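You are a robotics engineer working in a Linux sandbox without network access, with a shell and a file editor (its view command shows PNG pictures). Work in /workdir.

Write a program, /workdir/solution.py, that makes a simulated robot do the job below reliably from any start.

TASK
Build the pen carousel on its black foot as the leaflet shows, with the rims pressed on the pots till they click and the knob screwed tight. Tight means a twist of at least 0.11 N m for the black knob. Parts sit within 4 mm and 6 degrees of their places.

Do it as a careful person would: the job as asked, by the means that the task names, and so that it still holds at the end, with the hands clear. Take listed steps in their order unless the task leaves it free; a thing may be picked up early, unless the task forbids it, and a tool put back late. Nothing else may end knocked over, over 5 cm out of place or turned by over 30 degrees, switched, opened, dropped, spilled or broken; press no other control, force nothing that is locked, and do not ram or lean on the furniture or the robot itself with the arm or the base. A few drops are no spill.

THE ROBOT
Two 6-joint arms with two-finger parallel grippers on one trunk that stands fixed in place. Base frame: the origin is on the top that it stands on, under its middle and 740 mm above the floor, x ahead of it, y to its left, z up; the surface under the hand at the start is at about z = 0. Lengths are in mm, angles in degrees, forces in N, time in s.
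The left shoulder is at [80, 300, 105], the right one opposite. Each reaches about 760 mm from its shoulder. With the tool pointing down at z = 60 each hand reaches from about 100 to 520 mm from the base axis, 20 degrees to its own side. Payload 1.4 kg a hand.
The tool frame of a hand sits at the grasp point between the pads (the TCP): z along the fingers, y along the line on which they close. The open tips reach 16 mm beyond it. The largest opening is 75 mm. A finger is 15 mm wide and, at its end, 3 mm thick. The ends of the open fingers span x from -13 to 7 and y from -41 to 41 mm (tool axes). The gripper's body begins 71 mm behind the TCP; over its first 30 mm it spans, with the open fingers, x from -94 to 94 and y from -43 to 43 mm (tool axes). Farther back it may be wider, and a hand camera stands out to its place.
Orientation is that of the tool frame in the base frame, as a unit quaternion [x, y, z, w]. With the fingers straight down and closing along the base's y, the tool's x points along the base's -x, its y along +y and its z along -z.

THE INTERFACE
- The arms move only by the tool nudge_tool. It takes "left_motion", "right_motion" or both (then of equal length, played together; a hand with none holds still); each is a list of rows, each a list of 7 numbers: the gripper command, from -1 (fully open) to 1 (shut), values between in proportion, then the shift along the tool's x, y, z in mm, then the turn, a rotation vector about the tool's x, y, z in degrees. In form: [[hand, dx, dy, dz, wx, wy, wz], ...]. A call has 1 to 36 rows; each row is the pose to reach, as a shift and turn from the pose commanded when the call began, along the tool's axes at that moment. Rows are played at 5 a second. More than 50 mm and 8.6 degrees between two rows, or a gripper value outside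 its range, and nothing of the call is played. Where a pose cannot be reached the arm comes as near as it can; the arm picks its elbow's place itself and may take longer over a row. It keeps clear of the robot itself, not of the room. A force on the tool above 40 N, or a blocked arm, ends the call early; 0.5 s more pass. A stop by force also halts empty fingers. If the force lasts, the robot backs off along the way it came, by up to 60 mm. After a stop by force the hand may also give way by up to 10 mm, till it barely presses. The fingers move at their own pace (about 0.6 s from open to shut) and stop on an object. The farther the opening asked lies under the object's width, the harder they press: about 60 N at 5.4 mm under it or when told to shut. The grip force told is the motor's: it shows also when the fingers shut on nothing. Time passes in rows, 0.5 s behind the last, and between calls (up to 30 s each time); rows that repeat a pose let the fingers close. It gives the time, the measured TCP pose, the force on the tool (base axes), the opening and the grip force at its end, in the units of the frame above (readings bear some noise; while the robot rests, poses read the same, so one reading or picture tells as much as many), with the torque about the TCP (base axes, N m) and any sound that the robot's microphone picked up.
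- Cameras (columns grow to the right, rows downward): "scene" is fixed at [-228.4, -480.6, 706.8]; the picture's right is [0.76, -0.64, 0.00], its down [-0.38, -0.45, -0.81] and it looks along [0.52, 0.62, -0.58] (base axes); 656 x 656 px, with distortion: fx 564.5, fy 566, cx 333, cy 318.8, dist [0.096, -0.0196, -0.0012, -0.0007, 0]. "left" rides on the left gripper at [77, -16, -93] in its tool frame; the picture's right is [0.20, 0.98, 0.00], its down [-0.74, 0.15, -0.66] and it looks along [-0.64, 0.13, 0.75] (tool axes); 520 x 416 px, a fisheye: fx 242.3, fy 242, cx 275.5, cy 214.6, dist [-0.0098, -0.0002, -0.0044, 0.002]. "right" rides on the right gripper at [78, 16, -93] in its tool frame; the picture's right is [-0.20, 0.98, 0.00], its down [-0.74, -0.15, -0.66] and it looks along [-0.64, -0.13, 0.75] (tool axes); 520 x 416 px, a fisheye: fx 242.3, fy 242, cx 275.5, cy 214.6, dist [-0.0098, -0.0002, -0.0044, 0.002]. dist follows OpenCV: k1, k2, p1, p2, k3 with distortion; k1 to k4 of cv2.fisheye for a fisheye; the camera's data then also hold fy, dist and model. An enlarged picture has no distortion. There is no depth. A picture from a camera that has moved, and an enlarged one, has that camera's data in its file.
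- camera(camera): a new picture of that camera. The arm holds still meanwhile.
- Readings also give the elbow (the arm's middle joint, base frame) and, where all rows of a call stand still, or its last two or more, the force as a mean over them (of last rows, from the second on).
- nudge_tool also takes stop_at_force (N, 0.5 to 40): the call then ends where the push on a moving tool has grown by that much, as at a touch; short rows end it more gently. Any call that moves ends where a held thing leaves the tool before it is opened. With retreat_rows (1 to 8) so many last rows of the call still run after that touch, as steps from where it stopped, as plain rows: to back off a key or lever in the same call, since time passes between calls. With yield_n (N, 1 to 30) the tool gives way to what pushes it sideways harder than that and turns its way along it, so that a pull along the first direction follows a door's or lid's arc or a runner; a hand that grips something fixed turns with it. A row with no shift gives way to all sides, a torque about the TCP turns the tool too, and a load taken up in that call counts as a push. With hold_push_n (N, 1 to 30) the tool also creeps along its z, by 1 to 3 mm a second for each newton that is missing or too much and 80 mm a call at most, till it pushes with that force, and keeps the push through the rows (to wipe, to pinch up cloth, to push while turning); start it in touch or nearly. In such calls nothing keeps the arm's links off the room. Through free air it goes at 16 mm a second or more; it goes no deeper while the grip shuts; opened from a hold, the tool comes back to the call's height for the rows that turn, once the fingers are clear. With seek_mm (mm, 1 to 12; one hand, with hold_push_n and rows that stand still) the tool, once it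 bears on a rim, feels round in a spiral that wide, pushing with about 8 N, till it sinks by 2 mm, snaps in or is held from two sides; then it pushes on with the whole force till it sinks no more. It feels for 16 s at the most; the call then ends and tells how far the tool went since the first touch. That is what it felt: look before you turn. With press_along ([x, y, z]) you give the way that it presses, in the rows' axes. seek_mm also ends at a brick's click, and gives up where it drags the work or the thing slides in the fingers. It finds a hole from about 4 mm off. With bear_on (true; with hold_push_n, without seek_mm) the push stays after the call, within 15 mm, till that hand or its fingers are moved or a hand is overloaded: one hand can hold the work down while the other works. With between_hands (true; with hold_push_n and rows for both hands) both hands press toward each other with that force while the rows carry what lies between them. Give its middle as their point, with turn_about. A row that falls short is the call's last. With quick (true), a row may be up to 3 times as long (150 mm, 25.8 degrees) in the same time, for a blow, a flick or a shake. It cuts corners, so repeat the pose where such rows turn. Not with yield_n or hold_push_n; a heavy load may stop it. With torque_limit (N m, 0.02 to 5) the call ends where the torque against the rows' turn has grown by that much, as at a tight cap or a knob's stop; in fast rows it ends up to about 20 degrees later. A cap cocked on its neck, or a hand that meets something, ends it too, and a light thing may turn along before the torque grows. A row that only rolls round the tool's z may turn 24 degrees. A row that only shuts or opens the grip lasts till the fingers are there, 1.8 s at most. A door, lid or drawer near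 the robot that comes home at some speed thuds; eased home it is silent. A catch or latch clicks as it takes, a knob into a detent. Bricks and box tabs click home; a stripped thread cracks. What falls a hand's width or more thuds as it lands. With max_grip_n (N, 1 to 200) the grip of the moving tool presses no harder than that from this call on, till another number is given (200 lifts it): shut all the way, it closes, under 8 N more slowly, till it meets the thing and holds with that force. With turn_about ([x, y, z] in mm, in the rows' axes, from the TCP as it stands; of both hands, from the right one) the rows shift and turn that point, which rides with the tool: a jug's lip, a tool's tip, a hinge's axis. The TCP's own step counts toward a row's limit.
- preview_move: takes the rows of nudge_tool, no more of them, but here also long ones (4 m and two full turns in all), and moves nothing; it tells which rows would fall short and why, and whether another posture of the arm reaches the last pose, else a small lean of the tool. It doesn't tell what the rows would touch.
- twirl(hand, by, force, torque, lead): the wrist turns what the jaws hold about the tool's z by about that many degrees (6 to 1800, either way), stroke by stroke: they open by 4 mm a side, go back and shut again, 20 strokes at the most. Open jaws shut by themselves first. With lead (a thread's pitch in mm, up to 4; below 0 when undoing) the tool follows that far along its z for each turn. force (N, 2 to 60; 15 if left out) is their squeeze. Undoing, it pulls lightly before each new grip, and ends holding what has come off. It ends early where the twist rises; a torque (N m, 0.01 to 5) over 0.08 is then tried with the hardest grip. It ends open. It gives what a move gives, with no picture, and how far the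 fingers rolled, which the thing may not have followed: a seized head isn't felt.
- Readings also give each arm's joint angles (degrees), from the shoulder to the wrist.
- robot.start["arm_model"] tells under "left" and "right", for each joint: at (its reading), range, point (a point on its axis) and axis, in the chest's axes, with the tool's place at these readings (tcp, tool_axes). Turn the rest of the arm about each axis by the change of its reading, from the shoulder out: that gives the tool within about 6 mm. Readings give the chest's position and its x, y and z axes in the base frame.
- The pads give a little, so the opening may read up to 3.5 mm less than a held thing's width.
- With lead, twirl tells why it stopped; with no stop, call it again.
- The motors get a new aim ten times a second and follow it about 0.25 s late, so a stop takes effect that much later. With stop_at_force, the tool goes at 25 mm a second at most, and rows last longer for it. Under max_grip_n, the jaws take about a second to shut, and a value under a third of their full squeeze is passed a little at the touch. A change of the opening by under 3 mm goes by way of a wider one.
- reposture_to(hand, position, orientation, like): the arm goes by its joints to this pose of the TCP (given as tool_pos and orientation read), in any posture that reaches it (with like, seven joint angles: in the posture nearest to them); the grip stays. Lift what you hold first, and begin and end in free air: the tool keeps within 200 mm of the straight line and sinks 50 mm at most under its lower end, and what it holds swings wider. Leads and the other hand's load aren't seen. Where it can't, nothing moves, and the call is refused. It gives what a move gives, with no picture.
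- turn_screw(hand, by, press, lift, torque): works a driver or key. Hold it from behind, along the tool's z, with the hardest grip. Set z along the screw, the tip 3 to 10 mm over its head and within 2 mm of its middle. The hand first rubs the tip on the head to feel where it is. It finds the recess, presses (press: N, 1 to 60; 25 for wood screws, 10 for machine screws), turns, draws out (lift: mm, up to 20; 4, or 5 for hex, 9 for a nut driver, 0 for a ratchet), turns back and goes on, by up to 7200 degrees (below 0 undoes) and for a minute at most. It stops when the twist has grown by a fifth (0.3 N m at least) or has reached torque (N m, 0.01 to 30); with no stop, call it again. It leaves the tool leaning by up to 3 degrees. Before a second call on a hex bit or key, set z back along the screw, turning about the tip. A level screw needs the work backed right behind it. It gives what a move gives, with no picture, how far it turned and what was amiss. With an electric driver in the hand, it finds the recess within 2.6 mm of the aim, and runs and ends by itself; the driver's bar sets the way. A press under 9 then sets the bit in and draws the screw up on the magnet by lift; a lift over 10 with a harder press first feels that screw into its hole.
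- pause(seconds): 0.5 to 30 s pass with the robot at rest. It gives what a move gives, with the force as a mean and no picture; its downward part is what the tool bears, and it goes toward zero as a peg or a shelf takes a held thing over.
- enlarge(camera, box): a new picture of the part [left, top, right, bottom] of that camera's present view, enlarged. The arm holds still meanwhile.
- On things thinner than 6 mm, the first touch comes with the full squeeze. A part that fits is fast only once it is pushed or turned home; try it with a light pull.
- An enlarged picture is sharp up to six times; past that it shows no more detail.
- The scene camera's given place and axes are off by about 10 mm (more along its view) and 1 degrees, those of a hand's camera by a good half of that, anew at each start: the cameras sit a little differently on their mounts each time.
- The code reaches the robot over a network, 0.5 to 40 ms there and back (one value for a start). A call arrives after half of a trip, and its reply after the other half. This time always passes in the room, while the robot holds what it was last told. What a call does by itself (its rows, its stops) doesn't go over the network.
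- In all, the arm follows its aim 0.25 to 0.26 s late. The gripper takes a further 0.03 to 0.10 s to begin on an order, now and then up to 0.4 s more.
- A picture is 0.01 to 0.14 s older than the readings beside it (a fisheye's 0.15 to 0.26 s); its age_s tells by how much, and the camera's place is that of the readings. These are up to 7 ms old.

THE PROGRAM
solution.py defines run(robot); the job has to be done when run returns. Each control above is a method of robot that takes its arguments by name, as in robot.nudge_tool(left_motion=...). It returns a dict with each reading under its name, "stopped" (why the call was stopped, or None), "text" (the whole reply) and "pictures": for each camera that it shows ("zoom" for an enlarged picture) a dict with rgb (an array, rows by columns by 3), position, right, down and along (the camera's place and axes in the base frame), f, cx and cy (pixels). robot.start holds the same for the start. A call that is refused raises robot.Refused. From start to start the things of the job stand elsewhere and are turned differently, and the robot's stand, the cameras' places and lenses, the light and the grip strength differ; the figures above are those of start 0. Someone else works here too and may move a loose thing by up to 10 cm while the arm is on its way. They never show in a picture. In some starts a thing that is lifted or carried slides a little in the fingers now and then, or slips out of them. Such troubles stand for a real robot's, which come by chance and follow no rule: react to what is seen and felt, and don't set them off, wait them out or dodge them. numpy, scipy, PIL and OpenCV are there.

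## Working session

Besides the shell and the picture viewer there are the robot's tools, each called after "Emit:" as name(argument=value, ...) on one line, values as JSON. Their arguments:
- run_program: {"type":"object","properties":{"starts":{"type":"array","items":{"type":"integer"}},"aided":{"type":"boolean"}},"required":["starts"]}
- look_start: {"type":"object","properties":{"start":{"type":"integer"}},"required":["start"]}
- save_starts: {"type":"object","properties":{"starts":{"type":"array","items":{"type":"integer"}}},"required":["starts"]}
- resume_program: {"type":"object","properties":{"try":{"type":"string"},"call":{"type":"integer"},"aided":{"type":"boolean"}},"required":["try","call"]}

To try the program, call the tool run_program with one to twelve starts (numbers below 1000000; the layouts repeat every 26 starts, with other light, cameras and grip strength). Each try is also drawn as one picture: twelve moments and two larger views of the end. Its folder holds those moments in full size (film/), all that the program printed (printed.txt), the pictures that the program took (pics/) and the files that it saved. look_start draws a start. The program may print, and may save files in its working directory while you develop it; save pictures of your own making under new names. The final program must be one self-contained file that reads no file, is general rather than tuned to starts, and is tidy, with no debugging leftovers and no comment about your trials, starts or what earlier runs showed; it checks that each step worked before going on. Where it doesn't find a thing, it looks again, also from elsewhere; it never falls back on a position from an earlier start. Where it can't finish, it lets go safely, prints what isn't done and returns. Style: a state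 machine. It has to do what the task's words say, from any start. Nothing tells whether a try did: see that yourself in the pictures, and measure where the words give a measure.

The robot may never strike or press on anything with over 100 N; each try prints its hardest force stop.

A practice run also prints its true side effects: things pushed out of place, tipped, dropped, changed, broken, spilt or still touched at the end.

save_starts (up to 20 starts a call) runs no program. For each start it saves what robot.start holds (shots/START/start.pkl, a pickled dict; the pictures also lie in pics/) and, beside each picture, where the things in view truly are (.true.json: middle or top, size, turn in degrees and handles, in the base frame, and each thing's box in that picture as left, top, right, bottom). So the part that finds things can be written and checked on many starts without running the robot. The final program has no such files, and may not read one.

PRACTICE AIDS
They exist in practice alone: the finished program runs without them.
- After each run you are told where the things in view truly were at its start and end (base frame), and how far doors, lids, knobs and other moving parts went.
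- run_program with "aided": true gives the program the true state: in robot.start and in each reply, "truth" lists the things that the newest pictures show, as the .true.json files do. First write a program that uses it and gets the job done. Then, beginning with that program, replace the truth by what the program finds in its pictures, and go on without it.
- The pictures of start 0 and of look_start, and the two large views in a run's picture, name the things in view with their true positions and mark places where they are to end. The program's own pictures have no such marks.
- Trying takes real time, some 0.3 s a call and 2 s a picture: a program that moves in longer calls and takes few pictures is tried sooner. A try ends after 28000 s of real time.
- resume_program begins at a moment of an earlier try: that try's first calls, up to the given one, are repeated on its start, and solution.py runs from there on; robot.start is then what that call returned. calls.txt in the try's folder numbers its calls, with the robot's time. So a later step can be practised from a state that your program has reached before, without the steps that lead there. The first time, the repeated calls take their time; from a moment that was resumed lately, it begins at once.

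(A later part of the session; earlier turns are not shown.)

```bash
cd /workdir; sed -n 1190,1275p solution.py; tail -95 solution.py; sed -n 1,30p solution.py
```

```text
    WOBBLE = np.array([0.1, 0.12, 0.12, 0.2, 0.2, 0.2])
    STIFFNESS = np.array([1.4, 1.4, 1.4, 0.17, 0.17, 0.17])
    TWIST_PER_DEGREE = 0.17
    LEAD_PER_LOAD = np.outer([-0.09, 0.145], [0, 1, 0, 0, 0, 0])

    def __init__(self, robot, name, world):
        self.robot, self.name, self.world = robot, name, world
        self.side = 1 if name == "left" else -1
        self.base = arm_base(self.side)
        belief = self.belief = world.belief
        self.base_slot = belief.slot([3, 3, 3, 0.8, 0.8, 0.3])
        self.offset_slot = belief.slot([1.2, 1.5, 1.5, 2.2, 2.2, 2.2])
        self.sag_slot = belief.slot([0, 0.15, 0.25, 1.2, 1.2, 0])
        self.play_slot = belief.slot(0.1, [-0.22, -0.03, -0.03, -0.08, -0.2, -0.2])
        self.scale_slot = belief.slot(0.6)
        self.wobble_slot = belief.slot(self.WOBBLE)
        self.joint_slots = slice(self.offset_slot.start, self.wobble_slot.stop)
        self.joints = self.home = None
        self.read(robot.start)
        self.command = self.joints.copy()
        self.lead = np.array([[-0.55, -0.7, -1.3, -1.0, -0.9, -0.7], [0.55, 0.05, 0.9, 0.95, 0.9, 0.75]])
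        self.asked_opening = self.opening
        self.in_step = False
        self.direction, self.slack = np.zeros(6), np.zeros(6)
        self.camera = Camera(robot, name, belief, self)

    def read(self, reply):
        joints = np.delete(np.array(reply[self.name + "_joint angles"], float), 2)
        miss = reply[self.name + "_tool_pos"] - self.base - arm_chain(joints, self.side)[0][:3, 3]
        slope = arm_jacobian(joints, self.side)[:3]
        joints += slope.T @ np.linalg.solve(slope @ slope.T + 8 * np.eye(3), miss)
        if self.joints is not None and norm(joints - self.joints) > 0.3:
            self.belief.reset(self.wobble_slot, self.WOBBLE, keep=0.98 * math.exp(-norm(joints - self.joints) / 80))
        self.joints = joints
        self.opening = float(reply[self.name + "_grip_width"])

    def read_pose(self):
        return shifted(arm_chain(self.joints, self.side)[0], self.base)

    def _error_terms(self, joints, slack):
        """What each joint's error grows with: nothing, its load, the motor's pull, its angle, and chance."""
        return np.array([np.ones(6), gravity_load(joints, self.side) - [0, 5, 4, 0.6, 0, 0], slack,
                         (joints - [20, 10, 100, 40, 90, 0]) * RAD, np.ones(6)])

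    def _error(self, joints, slack):
        return (self._error_terms(joints, slack) * self.belief.mean[self.joint_slots].reshape(-1, 6)).sum(0)

    def _stand(self):
        return shifted(twist_pose(self.belief.mean[self.base_slot]), self.base)

    def true_joints(self):
        return self.joints + self._error(self.joints, self.slack)

    @property
    def pose(self):
        return self._stand() @ arm_chain(self.true_joints(), self.side)[0]

    def pose_at(self, joints):
        return self._stand() @ arm_chain(joints + self._error(joints, np.zeros(6)), self.side)[0]

    def frame(self):
        joints = self.true_joints()
        hand = Frame(arm_chain(joints, self.side)[0])
        slope = np.kron(np.eye(2), hand.pose[:3, :3].T) @ arm_jacobian(joints, self.side)
        terms = self._error_terms(self.joints, self.slack)
        hand.slope[:, self.joint_slots] = np.hstack([slope * term for term in terms])
        return Frame(make_pose(self.base)) @ self.belief.frame(self.base_slot) @ hand

    def solve(self, pose, margin=2.0, slack=0.0):
        """The joint readings at which the hand truly has this pose, or None if there are none."""
        true = arm_joints(inverse(self._stand()) @ pose, self.side)
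        if true is None:
            return None
        joints = true - self._error(true - self.belief.mean[self.offset_slot], slack + np.zeros(6))
        return joints if (joints > JOINT_LOW + margin).all() and (joints < JOINT_HIGH - margin).all() else None

    def links(self, joints):
        """Balls that cover the links at these joint readings."""
        _, points, axes = arm_chain(joints + self.belief.mean[self.offset_slot], self.side)
        return link_balls(points + self.base, axes, self.side)

    def choose_home(self):
        """Chooses a pose out of the way and off the walls, from which the hand's camera still sees the foot."""
        foot, (low, high) = self.world.foot, self.world.sides
        best = heading(foot.position - self.base) + 35 * self.side if foot.known else 0
        arm, start, axis = self.arm, self.arm.pose, self.thing.position
        self.screwed += 2 * self.grasp.sweep
        twists, tight = [0.0] * 12, False
        with arm.pushing(-6 * UP):
            for turn in np.arange(2, 2 * self.grasp.sweep, 2):
                pose = make_pose(axis, rot_z(-turn)) @ shifted(start, -axis)
                arm.glide([pose], 20, free=False)
                twists.append(-pose_twist(pose @ inverse(arm.pose))[5] * arm.TWIST_PER_DEGREE)
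                tight = any(np.median(twists[-steps:]) > times * TIGHT for steps, times in ((1, 4), (5, 2.6), (25, 2)))
                if tight:
                    break
        if not tight:
            self.snug = twists[-1] > TIGHT / 2 or self.screwed > 1.15 * THREAD
            return State.REGRIP
        self.look_closely(slid=0.3)
        if self.off_seat()[2] > 2.5:
            raise Setback("the knob is stuck over its seat")
        return State.RELEASE

    def release(self):
        arm, thing, step = self.arm, self.thing, self.step
        pose = thing.pose
        arm.set_opening(thing.kind.width + 12)
        turns = thing.kind is TURNTABLE
        if step.support:
            yaw = heading((inverse(step.support.pose) @ pose)[:3, 0])
            thing.put(make_pose(step.seat, rot_z(yaw)), [0.5, 0.5, 1, 0.7, 0.7, 4 * turns], step.support)
        else:
            toppled = transform(pose, thing.kind.middle - TOPPLE * thing.kind.radius * thing.kind.flat * UP)
            thing.lay(toppled, pose[:3, :3], 12 if 25 < lean(pose) < 155 else 3)
        top = max(step.depth + 12, thing.kind.height - thing.kind.grip_height + 24)
        arm.rise(max(self.seat()[2] + top - pose[2, 3], 28 + thing.kind.radius * lies(pose)), 16)
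        return State.CHECK

    def check(self):
        world, thing, step = self.world, self.thing, self.step
        self.may_have_pushed()
        if not (world.track_all(self.arm.camera.wide())[thing] or world.inspect(thing)):
            self.arm.go_home()
            if not (world.track_all(self.arm.camera.wide())[thing] or world.inspect(thing)):
                thing.lose()
                raise Setback(f"the {thing.kind.name} isn't in its place")
        step.thing, step.done, thing.built_in = thing, True, step.support is not None
        self.set_aside += not thing.built_in
        self.setbacks *= not thing.built_in
        return State.PLAN

    def recover(self):
        """Tries again with what is in the fingers; after two tries it is put back, to be gripped anew."""
        arm, thing = self.arm, self.thing
        if arm is None:
            return State.PLAN if self.surveyed else State.SURVEY
        over_seat = thing.known and norm(self.off_seat()[:2]) < 25
        if over_seat and thing.kind is KNOB and self.screwed and not thing.built_in and not self.gives_up():
            return State.REGRIP
        if thing.held and arm.grips(thing.kind) and self.retries < 5 and not self.screwed:
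            self.retries += 1
            if over_seat:
                arm.rise(max(self.step.depth + HOVER - self.off_seat()[2], 5))
                self.may_have_pushed()
            if self.retries > 2 or self.gives_up():
                self.world.failed_grasps.append(self.grasp)
                self.step, self.grasp.place_azimuth = Step(thing.kind, None, self.origin, 0), self.grasp.pick_azimuth
                self.grasp.new_tilt = self.grasp.new_tilt and self.grasp.tilt
            return State.CARRY
        if thing.known and not thing.held:
            self.world.failed_grasps.append(self.grasp)
        self.let_go()
        return State.PLAN

    def finish(self):
        """Tells what isn't done, takes the hands clear and has a last look at what has been built."""
        for step in self.steps:
            if not step.done:
                print(f"Not done: the {step.kind.name} isn't fitted.")
        if self.arm:
            self.let_go()
        for arm in self.world.arms:
            try:
                arm.go_home()
            except Setback:
                arm.rise(60)
        if self.world.foot.built_in:
            self.may_have_swung(3, 10)
            for pot in self.world.all(POT):
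                pot.loosen([1.5, 1.5, 0.5, 1, 1, 0])
            self.world.track_all(self.world.scene.close_up(self.world.foot.corners(), 40))
        for step in self.steps:
            if step.done and self.world.inspect(step.thing) is False:
                print(f"Not sure: the {step.kind.name} isn't seen in its place any more.")
        return State.END


def run(robot):
    Builder(robot).run()
"""Builds the pen carousel on its foot, in the order of the leaflet.

Every part is a solid of revolution. Its outline is fitted to the pictures, and one Kalman filter
turns these fits into the poses of the parts and the errors of the arms and cameras. A state
machine (Builder) fetches each part, lines it up by eye, sets it in place and checks the result.
Lengths are in mm and angles in degrees; poses are 4 x 4 matrices.
"""
import contextlib
import enum
import functools
import itertools
import math
from dataclasses import dataclass, replace

import cv2
import numpy as np
from scipy.sparse.csgraph import dijkstra
from scipy.spatial import ConvexHull
from scipy.spatial.distance import cdist
from scipy.spatial.transform import Rotation

# ---------------------------------------------------------------------------------------------
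# Poses
# ---------------------------------------------------------------------------------------------

RAD = math.pi / 180
UP = np.array([0.0, 0.0, 1.0])
norm = np.linalg.norm
```

Emit:
run_program(starts=[171,172,173,174,175,176,177,178,179,180,181,182])

```text
start 171: the program ran to its end; ended at 1193 s after 715 calls; force stops 0; side effects: none; picture: runs/051_start171/film.png
truly, at the start (base frame, mm): blue bearing ring middle [411.0, 173.0, 6.0], turned 76.0 degrees; wooden turntable middle [285.0, 409.0, 19.0], turned -90.0 degrees; long silver sleeve middle [420.0, 87.0, 31.0], turned 166.0 degrees; red clip dish middle [398.0, 267.0, 8.0], turned 52.0 degrees; small pen pot middle [125.0, 176.0, 43.0], turned -124.0 degrees; small pen pot middle [243.0, 118.0, 43.0], turned 178.0 degrees; small pen pot middle [122.0, -20.0, 43.0], turned 172.0 degrees; black knob middle [152.0, 330.0, 13.0], turned -118.0 degrees; black pot rim middle [40.0, 107.0, 6.0], turned 89.0 degrees; black pot rim middle [140.0, 66.0, 6.0], turned 61.0 degrees; black pot rim middle [443.0, -33.0, 6.0], turned -176.0 degrees; white sole plate middle [395.0, -190.0, 9.0], turned -90.0 degrees; yellow foam core middle [315.0, -190.0, 7.0], turned -90.0 degrees; leaflet middle [569.0, 240.0, 133.0], turned -90.0 degrees; leaflet middle [581.0, -345.0, 133.0], turned -90.0 degrees; carousel foot middle [250.0, 220.0, 84.0], turned -90.0 degrees
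truly, at the end (base frame, mm): wooden turntable middle [250.0, 221.0, 47.0], turned 145.0 degrees; long silver sleeve middle [250.0, 220.0, 97.0], turned 151.0 degrees; red clip dish middle [250.0, 220.0, 136.0], turned 97.0 degrees; brass collar middle [250.0, 220.0, 145.0], turned 45.0 degrees; small pen pot middle [305.0, 215.0, 77.0], turned -108.0 degrees; small pen pot middle [226.0, 271.0, 77.0], turned 175.0 degrees; small pen pot middle [219.0, 174.0, 77.0], turned 172.0 degrees; black knob middle [250.0, 220.0, 172.0], turned 77.0 degrees; black pot rim middle [226.0, 271.0, 117.0], turned 179.0 degrees; black pot rim middle [305.0, 215.0, 117.0], turned 120.0 degrees; black pot rim middle [219.0, 174.0, 117.0], turned -101.0 degrees; eraser shell middle [235.0, -190.0, 10.0], turned -90.0 degrees; round magnet middle [160.0, -230.0, 6.0], turned 90.0 degrees; round magnet middle [160.0, -175.0, 6.0], turned 90.0 degrees; yellow foam core middle [315.0, -190.0, 7.0], turned -90.0 degrees; carousel foot middle [250.0, 220.0, 84.0], turned -91.0 degrees
Setback: the turntable is no longer where it was

start 172: the program ran to its end; ended at 1014 s after 616 calls; force stops 0; side effects: none; picture: runs/051_start172/film.png
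truly, at the start (base frame, mm): blue bearing ring middle [171.0, 225.0, 6.0], turned -120.0 degrees; wooden turntable middle [330.0, 304.0, 19.0], turned 178.0 degrees; long silver sleeve middle [449.0, 217.0, 31.0], turned -14.0 degrees; red clip dish middle [468.0, 63.0, 8.0], turned -175.0 degrees; brass collar middle [439.0, 166.0, 13.0], turned 93.0 degrees; small pen pot middle [237.0, 15.0, 43.0], turned 100.0 degrees; small pen pot middle [316.0, 11.0, 43.0], turned 87.0 degrees; small pen pot middle [146.0, 20.0, 43.0], turned -80.0 degrees; black knob middle [163.0, -95.0, 13.0], turned -13.0 degrees; black pot rim middle [251.0, -92.0, 6.0], turned 177.0 degrees; black pot rim middle [138.0, 143.0, 6.0], turned -160.0 degrees; black pot rim middle [435.0, -83.0, 6.0], turned -14.0 degrees; yellow foam core middle [365.0, -290.0, 7.0], turned -90.0 degrees; white sole plate middle [445.0, -290.0, 9.0], turned -90.0 degrees; grey felt pad middle [380.0, -182.0, 7.0], turned -90.0 degrees; eraser shell middle [285.0, -290.0, 10.0], turned -90.0 degrees
truly, at the end (base frame, mm): wooden turntable middle [300.0, 120.0, 47.0], turned 175.0 degrees; long silver sleeve middle [300.0, 120.0, 97.0], turned -22.0 degrees; red clip dish middle [300.0, 120.0, 136.0], turned 140.0 degrees; brass collar middle [300.0, 120.0, 145.0], turned 134.0 degrees; small pen pot middle [254.0, 152.0, 77.0], turned 127.0 degrees; small pen pot middle [294.0, 65.0, 77.0], turned 99.0 degrees; small pen pot middle [350.0, 143.0, 77.0], turned -10.0 degrees; black knob middle [300.0, 120.0, 172.0], turned 31.0 degrees; black pot rim middle [294.0, 65.0, 117.0], turned 174.0 degrees; black pot rim middle [254.0, 152.0, 117.0], turned 152.0 degrees; black pot rim middle [350.0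, 143.0, 117.0], turned 12.0 degrees; round magnet middle [210.0, -220.0, 6.0], turned 90.0 degrees; round magnet middle [210.0, -275.0, 6.0], turned 90.0 degrees; eraser shell middle [285.0, -290.0, 10.0], turned -90.0 degrees; round magnet middle [210.0, -330.0, 6.0], turned 90.0 degrees; grey felt pad middle [300.0, -182.0, 7.0], turned -90.0 degrees
Setback: the turntable is no longer where it was

start 173: the program ran to its end; ended at 1105 s after 632 calls; force stops 0; side effects: none; picture: runs/051_start173/film.png
truly, at the start (base frame, mm): blue bearing ring middle [430.0, 74.0, 6.0], turned 105.0 degrees; wooden turntable middle [301.0, 315.0, 19.0], turned -89.0 degrees; long silver sleeve middle [198.0, 137.0, 31.0], turned -45.0 degrees; red clip dish middle [443.0, 216.0, 8.0], turned 18.0 degrees; brass collar middle [145.0, 148.0, 13.0], turned 171.0 degrees; small pen pot middle [473.0, -183.0, 43.0], turned 118.0 degrees; small pen pot middle [405.0, 138.0, 43.0], turned -95.0 degrees; small pen pot middle [254.0, -22.0, 43.0], turned 76.0 degrees; black knob middle [402.0, -1.0, 13.0], turned 43.0 degrees; black pot rim middle [200.0, -142.0, 6.0], turned -42.0 degrees; black pot rim middle [356.0, -73.0, 6.0], turned 105.0 degrees; black pot rim middle [464.0, -89.0, 6.0], turned -24.0 degrees; yellow foam core middle [365.0, -290.0, 7.0], turned -90.0 degrees; white sole plate middle [445.0, -290.0, 9.0], turned -90.0 degrees; grey felt pad middle [380.0, -182.0, 7.0], turned -90.0 degrees; eraser shell middle [285.0, -290.0, 10.0], turned -90.0 degrees
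truly, at the end (base frame, mm): wooden turntable middle [300.0, 120.0, 47.0], turned -82.0 degrees; long silver sleeve middle [300.0, 120.0, 97.0], turned 37.0 degrees; red clip dish middle [300.0, 120.0, 136.0], turned 62.0 degrees; brass collar middle [300.0, 120.0, 145.0], turned 157.0 degrees; small pen pot middle [354.0, 128.0, 77.0], turned 58.0 degrees; small pen pot middle [278.0, 69.0, 77.0], turned -107.0 degrees; small pen pot middle [265.0, 163.0, 77.0], turned 116.0 degrees; black knob middle [300.0, 120.0, 172.0], turned 12.0 degrees; black pot rim middle [354.0, 128.0, 117.0], turned 93.0 degrees; black pot rim middle [265.0, 163.0, 117.0], turned 116.0 degrees; black pot rim middle [278.0, 69.0, 117.0], turned 37.0 degrees; round magnet middle [210.0, -220.0, 6.0], turned 90.0 degrees; round magnet middle [210.0, -275.0, 6.0], turned 90.0 degrees; eraser shell middle [285.0, -290.0, 10.0], turned -90.0 degrees; round magnet middle [210.0, -330.0, 6.0], turned 90.0 degrees; grey felt pad middle [300.0, -182.0, 7.0], turned -90.0 degrees
Setback: the rim meets something on its way down

start 174: the program ran to its end; ended at 1076 s after 647 calls; force stops 0; side effects: none; picture: runs/051_start174/film.png
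truly, at the start (base frame, mm): blue bearing ring middle [187.0, 231.0, 6.0], turned 45.0 degrees; wooden turntable middle [323.0, 289.0, 19.0], turned -94.0 degrees; long silver sleeve middle [410.0, 131.0, 31.0], turned 109.0 degrees; red clip dish middle [469.0, 233.0, 8.0], turned 179.0 degrees; brass collar middle [452.0, 291.0, 13.0], turned -14.0 degrees; small pen pot middle [183.0, 108.0, 43.0], turned -123.0 degrees; small pen pot middle [346.0, -45.0, 43.0], turned 149.0 degrees; small pen pot middle [456.0, 15.0, 43.0], turned 167.0 degrees; black knob middle [108.0, 137.0, 13.0], turned 72.0 degrees; black pot rim middle [224.0, -98.0, 6.0], turned -93.0 degrees; black pot rim middle [175.0, 3.0, 6.0], turned -162.0 degrees; black pot rim middle [447.0, -103.0, 6.0], turned -164.0 degrees; yellow foam core middle [365.0, -290.0, 7.0], turned -90.0 degrees; white sole plate middle [445.0, -290.0, 9.0], turned -90.0 degrees; grey felt pad middle [380.0, -182.0, 7.0], turned -90.0 degrees; eraser shell middle [285.0, -290.0, 10.0], turned -90.0 degrees
truly, at the end (base frame, mm): wooden turntable middle [300.0, 120.0, 47.0], turned -95.0 degrees; long silver sleeve middle [300.0, 120.0, 97.0], turned 110.0 degrees; red clip dish middle [300.0, 120.0, 136.0], turned 179.0 degrees; brass collar middle [300.0, 120.0, 145.0], turned -45.0 degrees; small pen pot middle [277.0, 170.0, 77.0], turned -65.0 degrees; small pen pot middle [267.0, 73.0, 77.0], turned 163.0 degrees; small pen pot middle [354.0, 115.0, 77.0], turned -134.0 degrees; black knob middle [300.0, 120.0, 172.0], turned 27.0 degrees; black pot rim middle [267.0, 73.0, 117.0], turned -80.0 degrees; black pot rim middle [277.0, 170.0, 117.0], turned -132.0 degrees; black pot rim middle [354.0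, 115.0, 117.0], turned -150.0 degrees; round magnet middle [210.0, -220.0, 6.0], turned 90.0 degrees; round magnet middle [210.0, -275.0, 6.0], turned 90.0 degrees; eraser shell middle [285.0, -290.0, 10.0], turned -90.0 degrees; grey felt pad middle [300.0, -182.0, 7.0], turned -90.0 degrees; round magnet middle [210.0, -330.0, 6.0], turned 90.0 degrees
Setback: the blue ring is no longer where it was

start 175: the program ran to its end; ended at 979 s after 585 calls; force stops 0; side effects: none; picture: runs/051_start175/film.png
truly, at the start (base frame, mm): blue bearing ring middle [461.0, 237.0, 6.0], turned -23.0 degrees; wooden turntable middle [286.0, 292.0, 19.0], turned -92.0 degrees; long silver sleeve middle [436.0, 186.0, 31.0], turned -164.0 degrees; red clip dish middle [369.0, -114.0, 8.0], turned -4.0 degrees; brass collar middle [430.0, 146.0, 13.0], turned 82.0 degrees; small pen pot middle [190.0, 65.0, 43.0], turned 86.0 degrees; small pen pot middle [132.0, 149.0, 43.0], turned 70.0 degrees; small pen pot middle [456.0, -8.0, 43.0], turned 9.0 degrees; black knob middle [116.0, 46.0, 13.0], turned -111.0 degrees; black pot rim middle [145.0, -78.0, 6.0], turned 150.0 degrees; black pot rim middle [428.0, 82.0, 6.0], turned -14.0 degrees; black pot rim middle [464.0, -110.0, 6.0], turned -113.0 degrees; yellow foam core middle [365.0, -290.0, 7.0], turned -90.0 degrees; white sole plate middle [445.0, -290.0, 9.0], turned -90.0 degrees; grey felt pad middle [380.0, -182.0, 7.0], turned -90.0 degrees; eraser shell middle [285.0, -290.0, 10.0], turned -90.0 degrees
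truly, at the end (base frame, mm): wooden turntable middle [300.0, 120.0, 47.0], turned -96.0 degrees; long silver sleeve middle [300.0, 120.0, 97.0], turned -180.0 degrees; red clip dish middle [300.0, 120.0, 136.0], turned 25.0 degrees; brass collar middle [300.0, 120.0, 145.0], turned 129.0 degrees; small pen pot middle [278.0, 171.0, 77.0], turned 101.0 degrees; small pen pot middle [267.0, 75.0, 77.0], turned 53.0 degrees; small pen pot middle [355.0, 114.0, 77.0], turned 83.0 degrees; black knob middle [300.0, 120.0, 172.0], turned -66.0 degrees; black pot rim middle [267.0, 75.0, 117.0], turned 120.0 degrees; black pot rim middle [278.0, 171.0, 117.0], turned -75.0 degrees; black pot rim middle [355.0, 114.0, 117.0], turned -98.0 degrees; round magnet middle [210.0, -220.0, 6.0], turned 90.0 degrees; round magnet middle [210.0, -275.0, 6.0], turned 90.0 degrees; eraser shell middle [285.0, -290.0, 10.0], turned -90.0 degrees; round magnet middle [210.0, -330.0, 6.0], turned 90.0 degrees; grey felt pad middle [300.0, -182.0, 7.0], turned -90.0 degrees

start 176: the program ran to its end; ended at 1032 s after 629 calls; force stops 0; side effects: none; picture: runs/051_start176/film.png
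truly, at the start (base frame, mm): blue bearing ring middle [431.0, 180.0, 6.0], turned -141.0 degrees; wooden turntable middle [648.0, 406.0, 19.0], turned -129.0 degrees; long silver sleeve middle [411.0, 324.0, 31.0], turned -42.0 degrees; red clip dish middle [538.0, 175.0, 8.0], turned 163.0 degrees; brass collar middle [391.0, 254.0, 13.0], turned -131.0 degrees; small pen pot middle [485.0, 502.0, 43.0], turned 63.0 degrees; small pen pot middle [285.0, 352.0, 43.0], turned -3.0 degrees; small pen pot middle [484.0, 112.0, 43.0], turned 125.0 degrees; black knob middle [359.0, 191.0, 13.0], turned 138.0 degrees; black pot rim middle [282.0, 214.0, 6.0], turned -62.0 degrees; black pot rim middle [403.0, 409.0, 6.0], turned -43.0 degrees; black pot rim middle [421.0, -18.0, 6.0], turned -176.0 degrees; carousel foot middle [509.0, 297.0, 84.0], turned -135.0 degrees; leaflet middle [343.0, -336.0, 133.0], turned -135.0 degrees; grey felt pad middle [296.0, 83.0, 7.0], turned -135.0 degrees; round magnet middle [205.0, 120.0, 6.0], turned 45.0 degrees
truly, at the end (base frame, mm): wooden turntable middle [509.0, 298.0, 47.0], turned -130.0 degrees; long silver sleeve middle [509.0, 298.0, 97.0], turned -57.0 degrees; red clip dish middle [509.0, 297.0, 136.0], turned 118.0 degrees; brass collar middle [509.0, 297.0, 145.0], turned -147.0 degrees; small pen pot middle [458.0, 279.0, 77.0], turned 33.0 degrees; small pen pot middle [552.0, 263.0, 77.0], turned -49.0 degrees; small pen pot middle [519.0, 352.0, 77.0], turned 91.0 degrees; black knob middle [509.0, 297.0, 172.0], turned 151.0 degrees; black pot rim middle [458.0, 279.0, 117.0], turned -47.0 degrees; black pot rim middle [519.0, 352.0, 117.0], turned -14.0 degrees; black pot rim middle [552.0, 263.0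, 117.0], turned -147.0 degrees; leaflet middle [343.0, -336.0, 133.0], turned -135.0 degrees; white sole plate middle [322.0, -95.0, 9.0], turned -135.0 degrees; yellow foam core middle [265.0, -39.0, 7.0], turned -135.0 degrees; eraser shell middle [209.0, 18.0, 10.0], turned -135.0 degrees; round magnet middle [205.0, 120.0, 6.0], turned 45.0 degrees
Setback: the pot is no longer where it was

start 177: the program ran to its end; ended at 982 s after 631 calls; force stops 0; side effects: none; picture: runs/051_start177/film.png
truly, at the start (base frame, mm): blue bearing ring middle [441.0, 410.0, 6.0], turned 137.0 degrees; wooden turntable middle [568.0, 514.0, 19.0], turned 144.0 degrees; long silver sleeve middle [692.0, 248.0, 31.0], turned 100.0 degrees; red clip dish middle [717.0, 342.0, 8.0], turned -55.0 degrees; brass collar middle [407.0, 219.0, 13.0], turned 132.0 degrees; small pen pot middle [386.0, 365.0, 43.0], turned 119.0 degrees; small pen pot middle [405.0, 87.0, 43.0], turned -136.0 degrees; small pen pot middle [435.0, 11.0, 43.0], turned -34.0 degrees; black knob middle [344.0, 198.0, 13.0], turned 148.0 degrees; black pot rim middle [261.0, 453.0, 6.0], turned -90.0 degrees; black pot rim middle [234.0, 196.0, 6.0], turned -75.0 degrees; black pot rim middle [515.0, 134.0, 6.0], turned -152.0 degrees; leaflet middle [348.0, -336.0, 133.0], turned -135.0 degrees; carousel foot middle [509.0, 297.0, 84.0], turned -135.0 degrees; white sole plate middle [322.0, -95.0, 9.0], turned -135.0 degrees; grey felt pad middle [296.0, 83.0, 7.0], turned -135.0 degrees
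truly, at the end (base frame, mm): wooden turntable middle [508.0, 297.0, 47.0], turned 143.0 degrees; long silver sleeve middle [508.0, 297.0, 97.0], turned 6.0 degrees; red clip dish middle [508.0, 297.0, 136.0], turned -43.0 degrees; brass collar middle [508.0, 297.0, 145.0], turned 114.0 degrees; small pen pot middle [487.0, 348.0, 77.0], turned 71.0 degrees; small pen pot middle [475.0, 252.0, 77.0], turned -92.0 degrees; small pen pot middle [563.0, 291.0, 77.0], turned 9.0 degrees; black knob middle [508.0, 297.0, 172.0], turned 161.0 degrees; black pot rim middle [475.0, 252.0, 117.0], turned -76.0 degrees; black pot rim middle [563.0, 291.0, 117.0], turned -17.0 degrees; black pot rim middle [487.0, 348.0, 117.0], turned -169.0 degrees; leaflet middle [348.0, -336.0, 133.0], turned -135.0 degrees; white sole plate middle [322.0, -95.0, 9.0], turned -135.0 degrees; yellow foam core middle [265.0, -39.0, 7.0], turned -135.0 degrees; eraser shell middle [209.0, 18.0, 10.0], turned -135.0 degrees; round magnet middle [205.0, 120.0, 6.0], turned 45.0 degrees

start 178: the program ran to its end; ended at 1038 s after 598 calls; force stops 0; side effects: none; picture: runs/051_start178/film.png
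truly, at the start (base frame, mm): blue bearing ring middle [446.0, 293.0, 6.0], turned 104.0 degrees; wooden turntable middle [222.0, 438.0, 19.0], turned 3.0 degrees; long silver sleeve middle [211.0, 154.0, 31.0], turned -94.0 degrees; red clip dish middle [459.0, 85.0, 8.0], turned 72.0 degrees; brass collar middle [443.0, 352.0, 13.0], turned 11.0 degrees; small pen pot middle [288.0, 80.0, 43.0], turned 57.0 degrees; small pen pot middle [70.0, 136.0, 43.0], turned 165.0 degrees; small pen pot middle [507.0, -55.0, 43.0], turned -84.0 degrees; black knob middle [138.0, 255.0, 13.0], turned 41.0 degrees; black pot rim middle [177.0, -13.0, 6.0], turned 127.0 degrees; black pot rim middle [391.0, -1.0, 6.0], turned 94.0 degrees; black pot rim middle [373.0, 96.0, 6.0], turned 91.0 degrees; carousel foot middle [300.0, 220.0, 84.0], turned -90.0 degrees; yellow foam core middle [365.0, -190.0, 7.0], turned -90.0 degrees; white sole plate middle [445.0, -190.0, 9.0], turned -90.0 degrees; eraser shell middle [285.0, -190.0, 10.0], turned -90.0 degrees
truly, at the end (base frame, mm): wooden turntable middle [300.0, 220.0, 47.0], turned 4.0 degrees; long silver sleeve middle [300.0, 220.0, 97.0], turned -110.0 degrees; red clip dish middle [300.0, 220.0, 136.0], turned 71.0 degrees; brass collar middle [300.0, 220.0, 145.0], turned 12.0 degrees; small pen pot middle [295.0, 275.0, 77.0], turned 46.0 degrees; small pen pot middle [253.0, 190.0, 77.0], turned 121.0 degrees; small pen pot middle [349.0, 196.0, 77.0], turned -22.0 degrees; black knob middle [300.0, 220.0, 172.0], turned -5.0 degrees; black pot rim middle [349.0, 196.0, 117.0], turned -173.0 degrees; black pot rim middle [253.0, 190.0, 117.0], turned 153.0 degrees; black pot rim middle [295.0, 275.0, 117.0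], turned 44.0 degrees; round magnet middle [210.0, -230.0, 6.0], turned 90.0 degrees; round magnet middle [210.0, -175.0, 6.0], turned 90.0 degrees; eraser shell middle [285.0, -190.0, 10.0], turned -90.0 degrees; round magnet middle [210.0, -120.0, 6.0], turned 90.0 degrees; yellow foam core middle [365.0, -190.0, 7.0], turned -90.0 degrees

start 179: the program ran to its end; ended at 1022 s after 635 calls; force stops 0; side effects: none; picture: runs/051_start179/film.png
truly, at the start (base frame, mm): blue bearing ring middle [339.0, 299.0, 6.0], turned 47.0 degrees; wooden turntable middle [615.0, 478.0, 19.0], turned -135.0 degrees; long silver sleeve middle [728.0, 430.0, 31.0], turned -44.0 degrees; red clip dish middle [600.0, 231.0, 8.0], turned 120.0 degrees; brass collar middle [407.0, -9.0, 13.0], turned -32.0 degrees; small pen pot middle [280.0, 385.0, 43.0], turned -46.0 degrees; small pen pot middle [361.0, 444.0, 43.0], turned 31.0 degrees; small pen pot middle [463.0, 172.0, 43.0], turned -130.0 degrees; black knob middle [545.0, 163.0, 13.0], turned -3.0 degrees; black pot rim middle [384.0, 234.0, 6.0], turned 120.0 degrees; black pot rim middle [372.0, 121.0, 6.0], turned 54.0 degrees; black pot rim middle [458.0, 66.0, 6.0], turned 35.0 degrees; leaflet middle [343.0, -337.0, 133.0], turned -135.0 degrees; white sole plate middle [322.0, -95.0, 9.0], turned -135.0 degrees; yellow foam core middle [265.0, -39.0, 7.0], turned -135.0 degrees; grey felt pad middle [352.0, 27.0, 7.0], turned -135.0 degrees
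truly, at the end (base frame, mm): wooden turntable middle [509.0, 297.0, 47.0], turned -138.0 degrees; long silver sleeve middle [509.0, 297.0, 97.0], turned -29.0 degrees; red clip dish middle [509.0, 297.0, 136.0], turned -150.0 degrees; brass collar middle [509.0, 297.0, 145.0], turned 13.0 degrees; small pen pot middle [546.0, 256.0, 77.0], turned -89.0 degrees; small pen pot middle [455.0, 286.0, 77.0], turned 15.0 degrees; small pen pot middle [526.0, 349.0, 77.0], turned -176.0 degrees; black knob middle [509.0, 297.0, 172.0], turned -4.0 degrees; black pot rim middle [526.0, 349.0, 117.0], turned 135.0 degrees; black pot rim middle [455.0, 286.0, 117.0], turned 83.0 degrees; black pot rim middle [546.0, 256.0, 117.0], turned 35.0 degrees; leaflet middle [343.0, -337.0, 133.0], turned -135.0 degrees; white sole plate middle [322.0, -95.0, 9.0], turned -135.0 degrees; yellow foam core middle [265.0, -39.0, 7.0], turned -135.0 degrees; eraser shell middle [209.0, 18.0, 10.0], turned -135.0 degrees; round magnet middle [205.0, 120.0, 6.0], turned 45.0 degrees

start 180: the program ran to its end; ended at 1079 s after 680 calls; force stops 0; side effects: none; picture: runs/051_start180/film.png
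truly, at the start (base frame, mm): blue bearing ring middle [453.0, 318.0, 6.0], turned -18.0 degrees; wooden turntable middle [310.0, 320.0, 19.0], turned -90.0 degrees; long silver sleeve middle [103.0, 169.0, 31.0], turned 37.0 degrees; red clip dish middle [194.0, 161.0, 8.0], turned -168.0 degrees; brass collar middle [406.0, 39.0, 13.0], turned 46.0 degrees; small pen pot middle [460.0, 149.0, 43.0], turned -57.0 degrees; small pen pot middle [132.0, 66.0, 43.0], turned 108.0 degrees; small pen pot middle [540.0, -123.0, 43.0], turned -61.0 degrees; black knob middle [205.0, 13.0, 13.0], turned -155.0 degrees; black pot rim middle [248.0, -57.0, 6.0], turned 92.0 degrees; black pot rim middle [325.0, -72.0, 6.0], turned -89.0 degrees; black pot rim middle [412.0, -74.0, 6.0], turned -106.0 degrees; yellow foam core middle [365.0, -290.0, 7.0], turned -90.0 degrees; white sole plate middle [445.0, -290.0, 9.0], turned -90.0 degrees; grey felt pad middle [380.0, -182.0, 7.0], turned -90.0 degrees; eraser shell middle [285.0, -290.0, 10.0], turned -90.0 degrees
truly, at the end (base frame, mm): wooden turntable middle [298.0, 121.0, 47.0], turned -93.0 degrees; long silver sleeve middle [298.0, 122.0, 97.0], turned 5.0 degrees; red clip dish middle [298.0, 121.0, 136.0], turned 159.0 degrees; brass collar middle [298.0, 121.0, 145.0], turned 63.0 degrees; small pen pot middle [272.0, 170.0, 77.0], turned -76.0 degrees; small pen pot middle [267.0, 74.0, 77.0], turned 89.0 degrees; small pen pot middle [354.0, 119.0, 77.0], turned 26.0 degrees; black knob middle [298.0, 121.0, 172.0], turned -142.0 degrees; black pot rim middle [272.0, 170.0, 117.0], turned 87.0 degrees; black pot rim middle [267.0, 74.0, 117.0], turned -123.0 degrees; black pot rim middle [354.0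, 119.0, 117.0], turned -93.0 degrees; round magnet middle [210.0, -220.0, 6.0], turned 90.0 degrees; round magnet middle [210.0, -275.0, 6.0], turned 90.0 degrees; round magnet middle [210.0, -330.0, 6.0], turned 90.0 degrees; eraser shell middle [285.0, -290.0, 10.0], turned -90.0 degrees; grey felt pad middle [300.0, -182.0, 7.0], turned -90.0 degrees
Setback: the pot is no longer where it was

start 181: the program ran to its end; ended at 1132 s after 735 calls; force stops 0; side effects: none; picture: runs/051_start181/film.png
truly, at the start (base frame, mm): blue bearing ring middle [292.0, 340.0, 6.0], turned 148.0 degrees; wooden turntable middle [581.0, 500.0, 19.0], turned -107.0 degrees; long silver sleeve middle [670.0, 285.0, 31.0], turned -8.0 degrees; red clip dish middle [553.0, 186.0, 8.0], turned 53.0 degrees; brass collar middle [441.0, 392.0, 13.0], turned -47.0 degrees; small pen pot middle [382.0, 146.0, 43.0], turned -43.0 degrees; small pen pot middle [447.0, 203.0, 43.0], turned 40.0 degrees; small pen pot middle [485.0, 106.0, 43.0], turned 153.0 degrees; black knob middle [391.0, 447.0, 13.0], turned 16.0 degrees; black pot rim middle [332.0, 222.0, 6.0], turned 34.0 degrees; black pot rim middle [226.0, 266.0, 6.0], turned 54.0 degrees; black pot rim middle [454.0, -55.0, 6.0], turned 137.0 degrees; leaflet middle [344.0, -336.0, 133.0], turned -135.0 degrees; carousel foot middle [509.0, 297.0, 84.0], turned -135.0 degrees; white sole plate middle [322.0, -95.0, 9.0], turned -135.0 degrees; grey felt pad middle [296.0, 83.0, 7.0], turned -135.0 degrees
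truly, at the end (base frame, mm): wooden turntable middle [509.0, 297.0, 47.0], turned -110.0 degrees; long silver sleeve middle [509.0, 297.0, 97.0], turned -68.0 degrees; red clip dish middle [509.0, 297.0, 136.0], turned 118.0 degrees; brass collar middle [510.0, 297.0, 145.0], turned -19.0 degrees; small pen pot middle [560.0, 278.0, 77.0], turned -14.0 degrees; small pen pot middle [500.0, 352.0, 77.0], turned 10.0 degrees; small pen pot middle [466.0, 261.0, 77.0], turned -165.0 degrees; black knob middle [509.0, 297.0, 172.0], turned -15.0 degrees; black pot rim middle [500.0, 352.0, 117.0], turned 8.0 degrees; black pot rim middle [466.0, 261.0, 117.0], turned 53.0 degrees; black pot rim middle [560.0, 278.0, 117.0], turned -178.0 degrees; leaflet middle [344.0, -336.0, 133.0], turned -135.0 degrees; white sole plate middle [322.0, -95.0, 9.0], turned -135.0 degrees; yellow foam core middle [265.0, -39.0, 7.0], turned -135.0 degrees; eraser shell middle [209.0, 18.0, 10.0], turned -135.0 degrees; round magnet middle [205.0, 120.0, 6.0], turned 45.0 degrees
Setback: the blue ring is no longer where it was

start 182: the program ran to its end; ended at 1357 s after 788 calls; force stops 0; side effects: none; picture: runs/051_start182/film.png
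truly, at the start (base frame, mm): blue bearing ring middle [442.0, 318.0, 6.0], turned -170.0 degrees; wooden turntable middle [310.0, 420.0, 19.0], turned -90.0 degrees; long silver sleeve middle [439.0, 423.0, 31.0], turned -17.0 degrees; red clip dish middle [123.0, 133.0, 8.0], turned 106.0 degrees; brass collar middle [462.0, 267.0, 13.0], turned -63.0 degrees; small pen pot middle [235.0, -54.0, 43.0], turned -7.0 degrees; small pen pot middle [314.0, 85.0, 43.0], turned -82.0 degrees; small pen pot middle [416.0, 164.0, 43.0], turned -150.0 degrees; black knob middle [184.0, 291.0, 13.0], turned -152.0 degrees; black pot rim middle [143.0, 21.0, 6.0], turned -146.0 degrees; black pot rim middle [351.0, -3.0, 6.0], turned 98.0 degrees; black pot rim middle [455.0, 6.0, 6.0], turned 81.0 degrees; yellow foam core middle [365.0, -190.0, 7.0], turned -90.0 degrees; carousel foot middle [300.0, 220.0, 84.0], turned -90.0 degrees; white sole plate middle [445.0, -190.0, 9.0], turned -90.0 degrees; eraser shell middle [285.0, -190.0, 10.0], turned -90.0 degrees
truly, at the end (base frame, mm): wooden turntable middle [300.0, 221.0, 47.0], turned -93.0 degrees; long silver sleeve middle [300.0, 220.0, 97.0], turned 7.0 degrees; red clip dish middle [300.0, 220.0, 136.0], turned 119.0 degrees; brass collar middle [300.0, 220.0, 145.0], turned -81.0 degrees; small pen pot middle [355.0, 217.0, 77.0], turned 52.0 degrees; small pen pot middle [270.0, 174.0, 77.0], turned -68.0 degrees; small pen pot middle [274.0, 270.0, 77.0], turned 178.0 degrees; black knob middle [300.0, 220.0, 172.0], turned -76.0 degrees; black pot rim middle [270.0, 174.0, 117.0], turned -148.0 degrees; black pot rim middle [274.0, 270.0, 117.0], turned 98.0 degrees; black pot rim middle [355.0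, 217.0, 117.0], turned 81.0 degrees; round magnet middle [210.0, -230.0, 6.0], turned 90.0 degrees; round magnet middle [210.0, -175.0, 6.0], turned 90.0 degrees; eraser shell middle [285.0, -190.0, 10.0], turned -90.0 degrees; round magnet middle [210.0, -120.0, 6.0], turned 90.0 degrees; carousel foot middle [300.0, 220.0, 84.0], turned -90.0 degrees
Setback: the sleeve has slipped out of the fingers
Setback: the sleeve has slipped out of the fingers
Setback: the sleeve meets something on its way down
Setback: the sleeve meets something on its way down
Setback: the sleeve meets something on its way down
Setback: the collar is no longer where it was
```

```bash
cd /workdir; md5sum solution.py dev/clean_v1.py runs/050_start159/solution.py runs/051_start182/solution.py; for d in runs/050_start* runs/051_start*; do if [ -s $d/printed.txt ]; then echo "== $d"; cat $d/printed.txt; fi; done; echo; grep -l "Not done\|Not sure" runs/05[01]_start*/printed.txt; ls runs/051_start182/pics | tail -30; grep -n "#" solution.py | grep -v -- "-----" | head -40
```

```text
50078ee66cf1334762dfbeea07129db2  solution.py
50078ee66cf1334762dfbeea07129db2  dev/clean_v1.py
50078ee66cf1334762dfbeea07129db2  runs/050_start159/solution.py
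50078ee66cf1334762dfbeea07129db2  runs/051_start182/solution.py
== runs/050_start164
Setback: the pot is no longer where it was
== runs/050_start167
Setback: the left arm has no free way
== runs/050_start168
Setback: the pot is no longer where it was
Setback: the pot has slipped out of the fingers
== runs/050_start170
Setback: the pot is no longer where it was
== runs/051_start171
Setback: the turntable is no longer where it was
== runs/051_start172
Setback: the turntable is no longer where it was
== runs/051_start173
Setback: the rim meets something on its way down
== runs/051_start174
Setback: the blue ring is no longer where it was
== runs/051_start176
Setback: the pot is no longer where it was
== runs/051_start180
Setback: the pot is no longer where it was
== runs/051_start181
Setback: the blue ring is no longer where it was
== runs/051_start182
Setback: the sleeve has slipped out of the fingers
Setback: the sleeve has slipped out of the fingers
Setback: the sleeve meets something on its way down
Setback: the sleeve meets something on its way down
Setback: the sleeve meets something on its way down
Setback: the collar is no longer where it was

806_left.json
806_left.png
808_zoom.json
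808_zoom.png
813_left.json
813_left.png
815_zoom.json
815_zoom.png
833_zoom.json
833_zoom.png
836_left.json
836_left.png
838_zoom.json
838_zoom.png
839_zoom.json
839_zoom.png
840_zoom.json
840_zoom.png
841_zoom.json
841_zoom.png
842_zoom.json
842_zoom.png
843_zoom.json
843_zoom.png
844_zoom.json
844_zoom.png
845_zoom.json
845_zoom.png
846_zoom.json
846_zoom.png
23:# Poses
97:# The Kalman filter
173:# The shapes of the parts
372:# The shape of the robot
453:# A finger is given as (tool x, distance from its pad's face, tool z).
555:# Pictures
787:# What is where
1181:# Moving an arm
1498:# Finding a free way
2023:# Finding the parts
2239:# The job
2282:    # Helpers
2445:    # States
```

View /workdir/runs/051_start182/film.png

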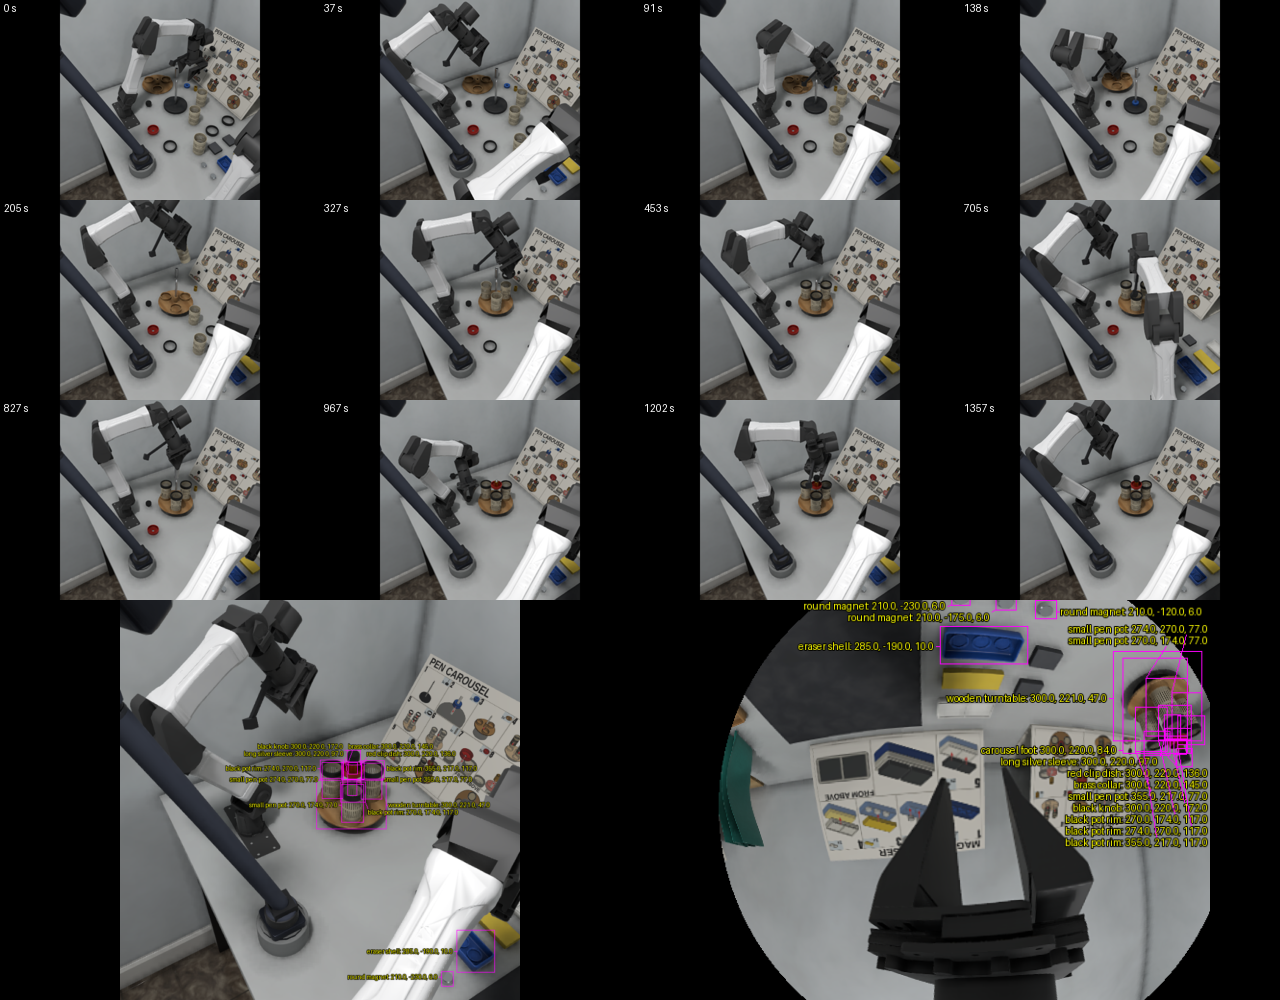

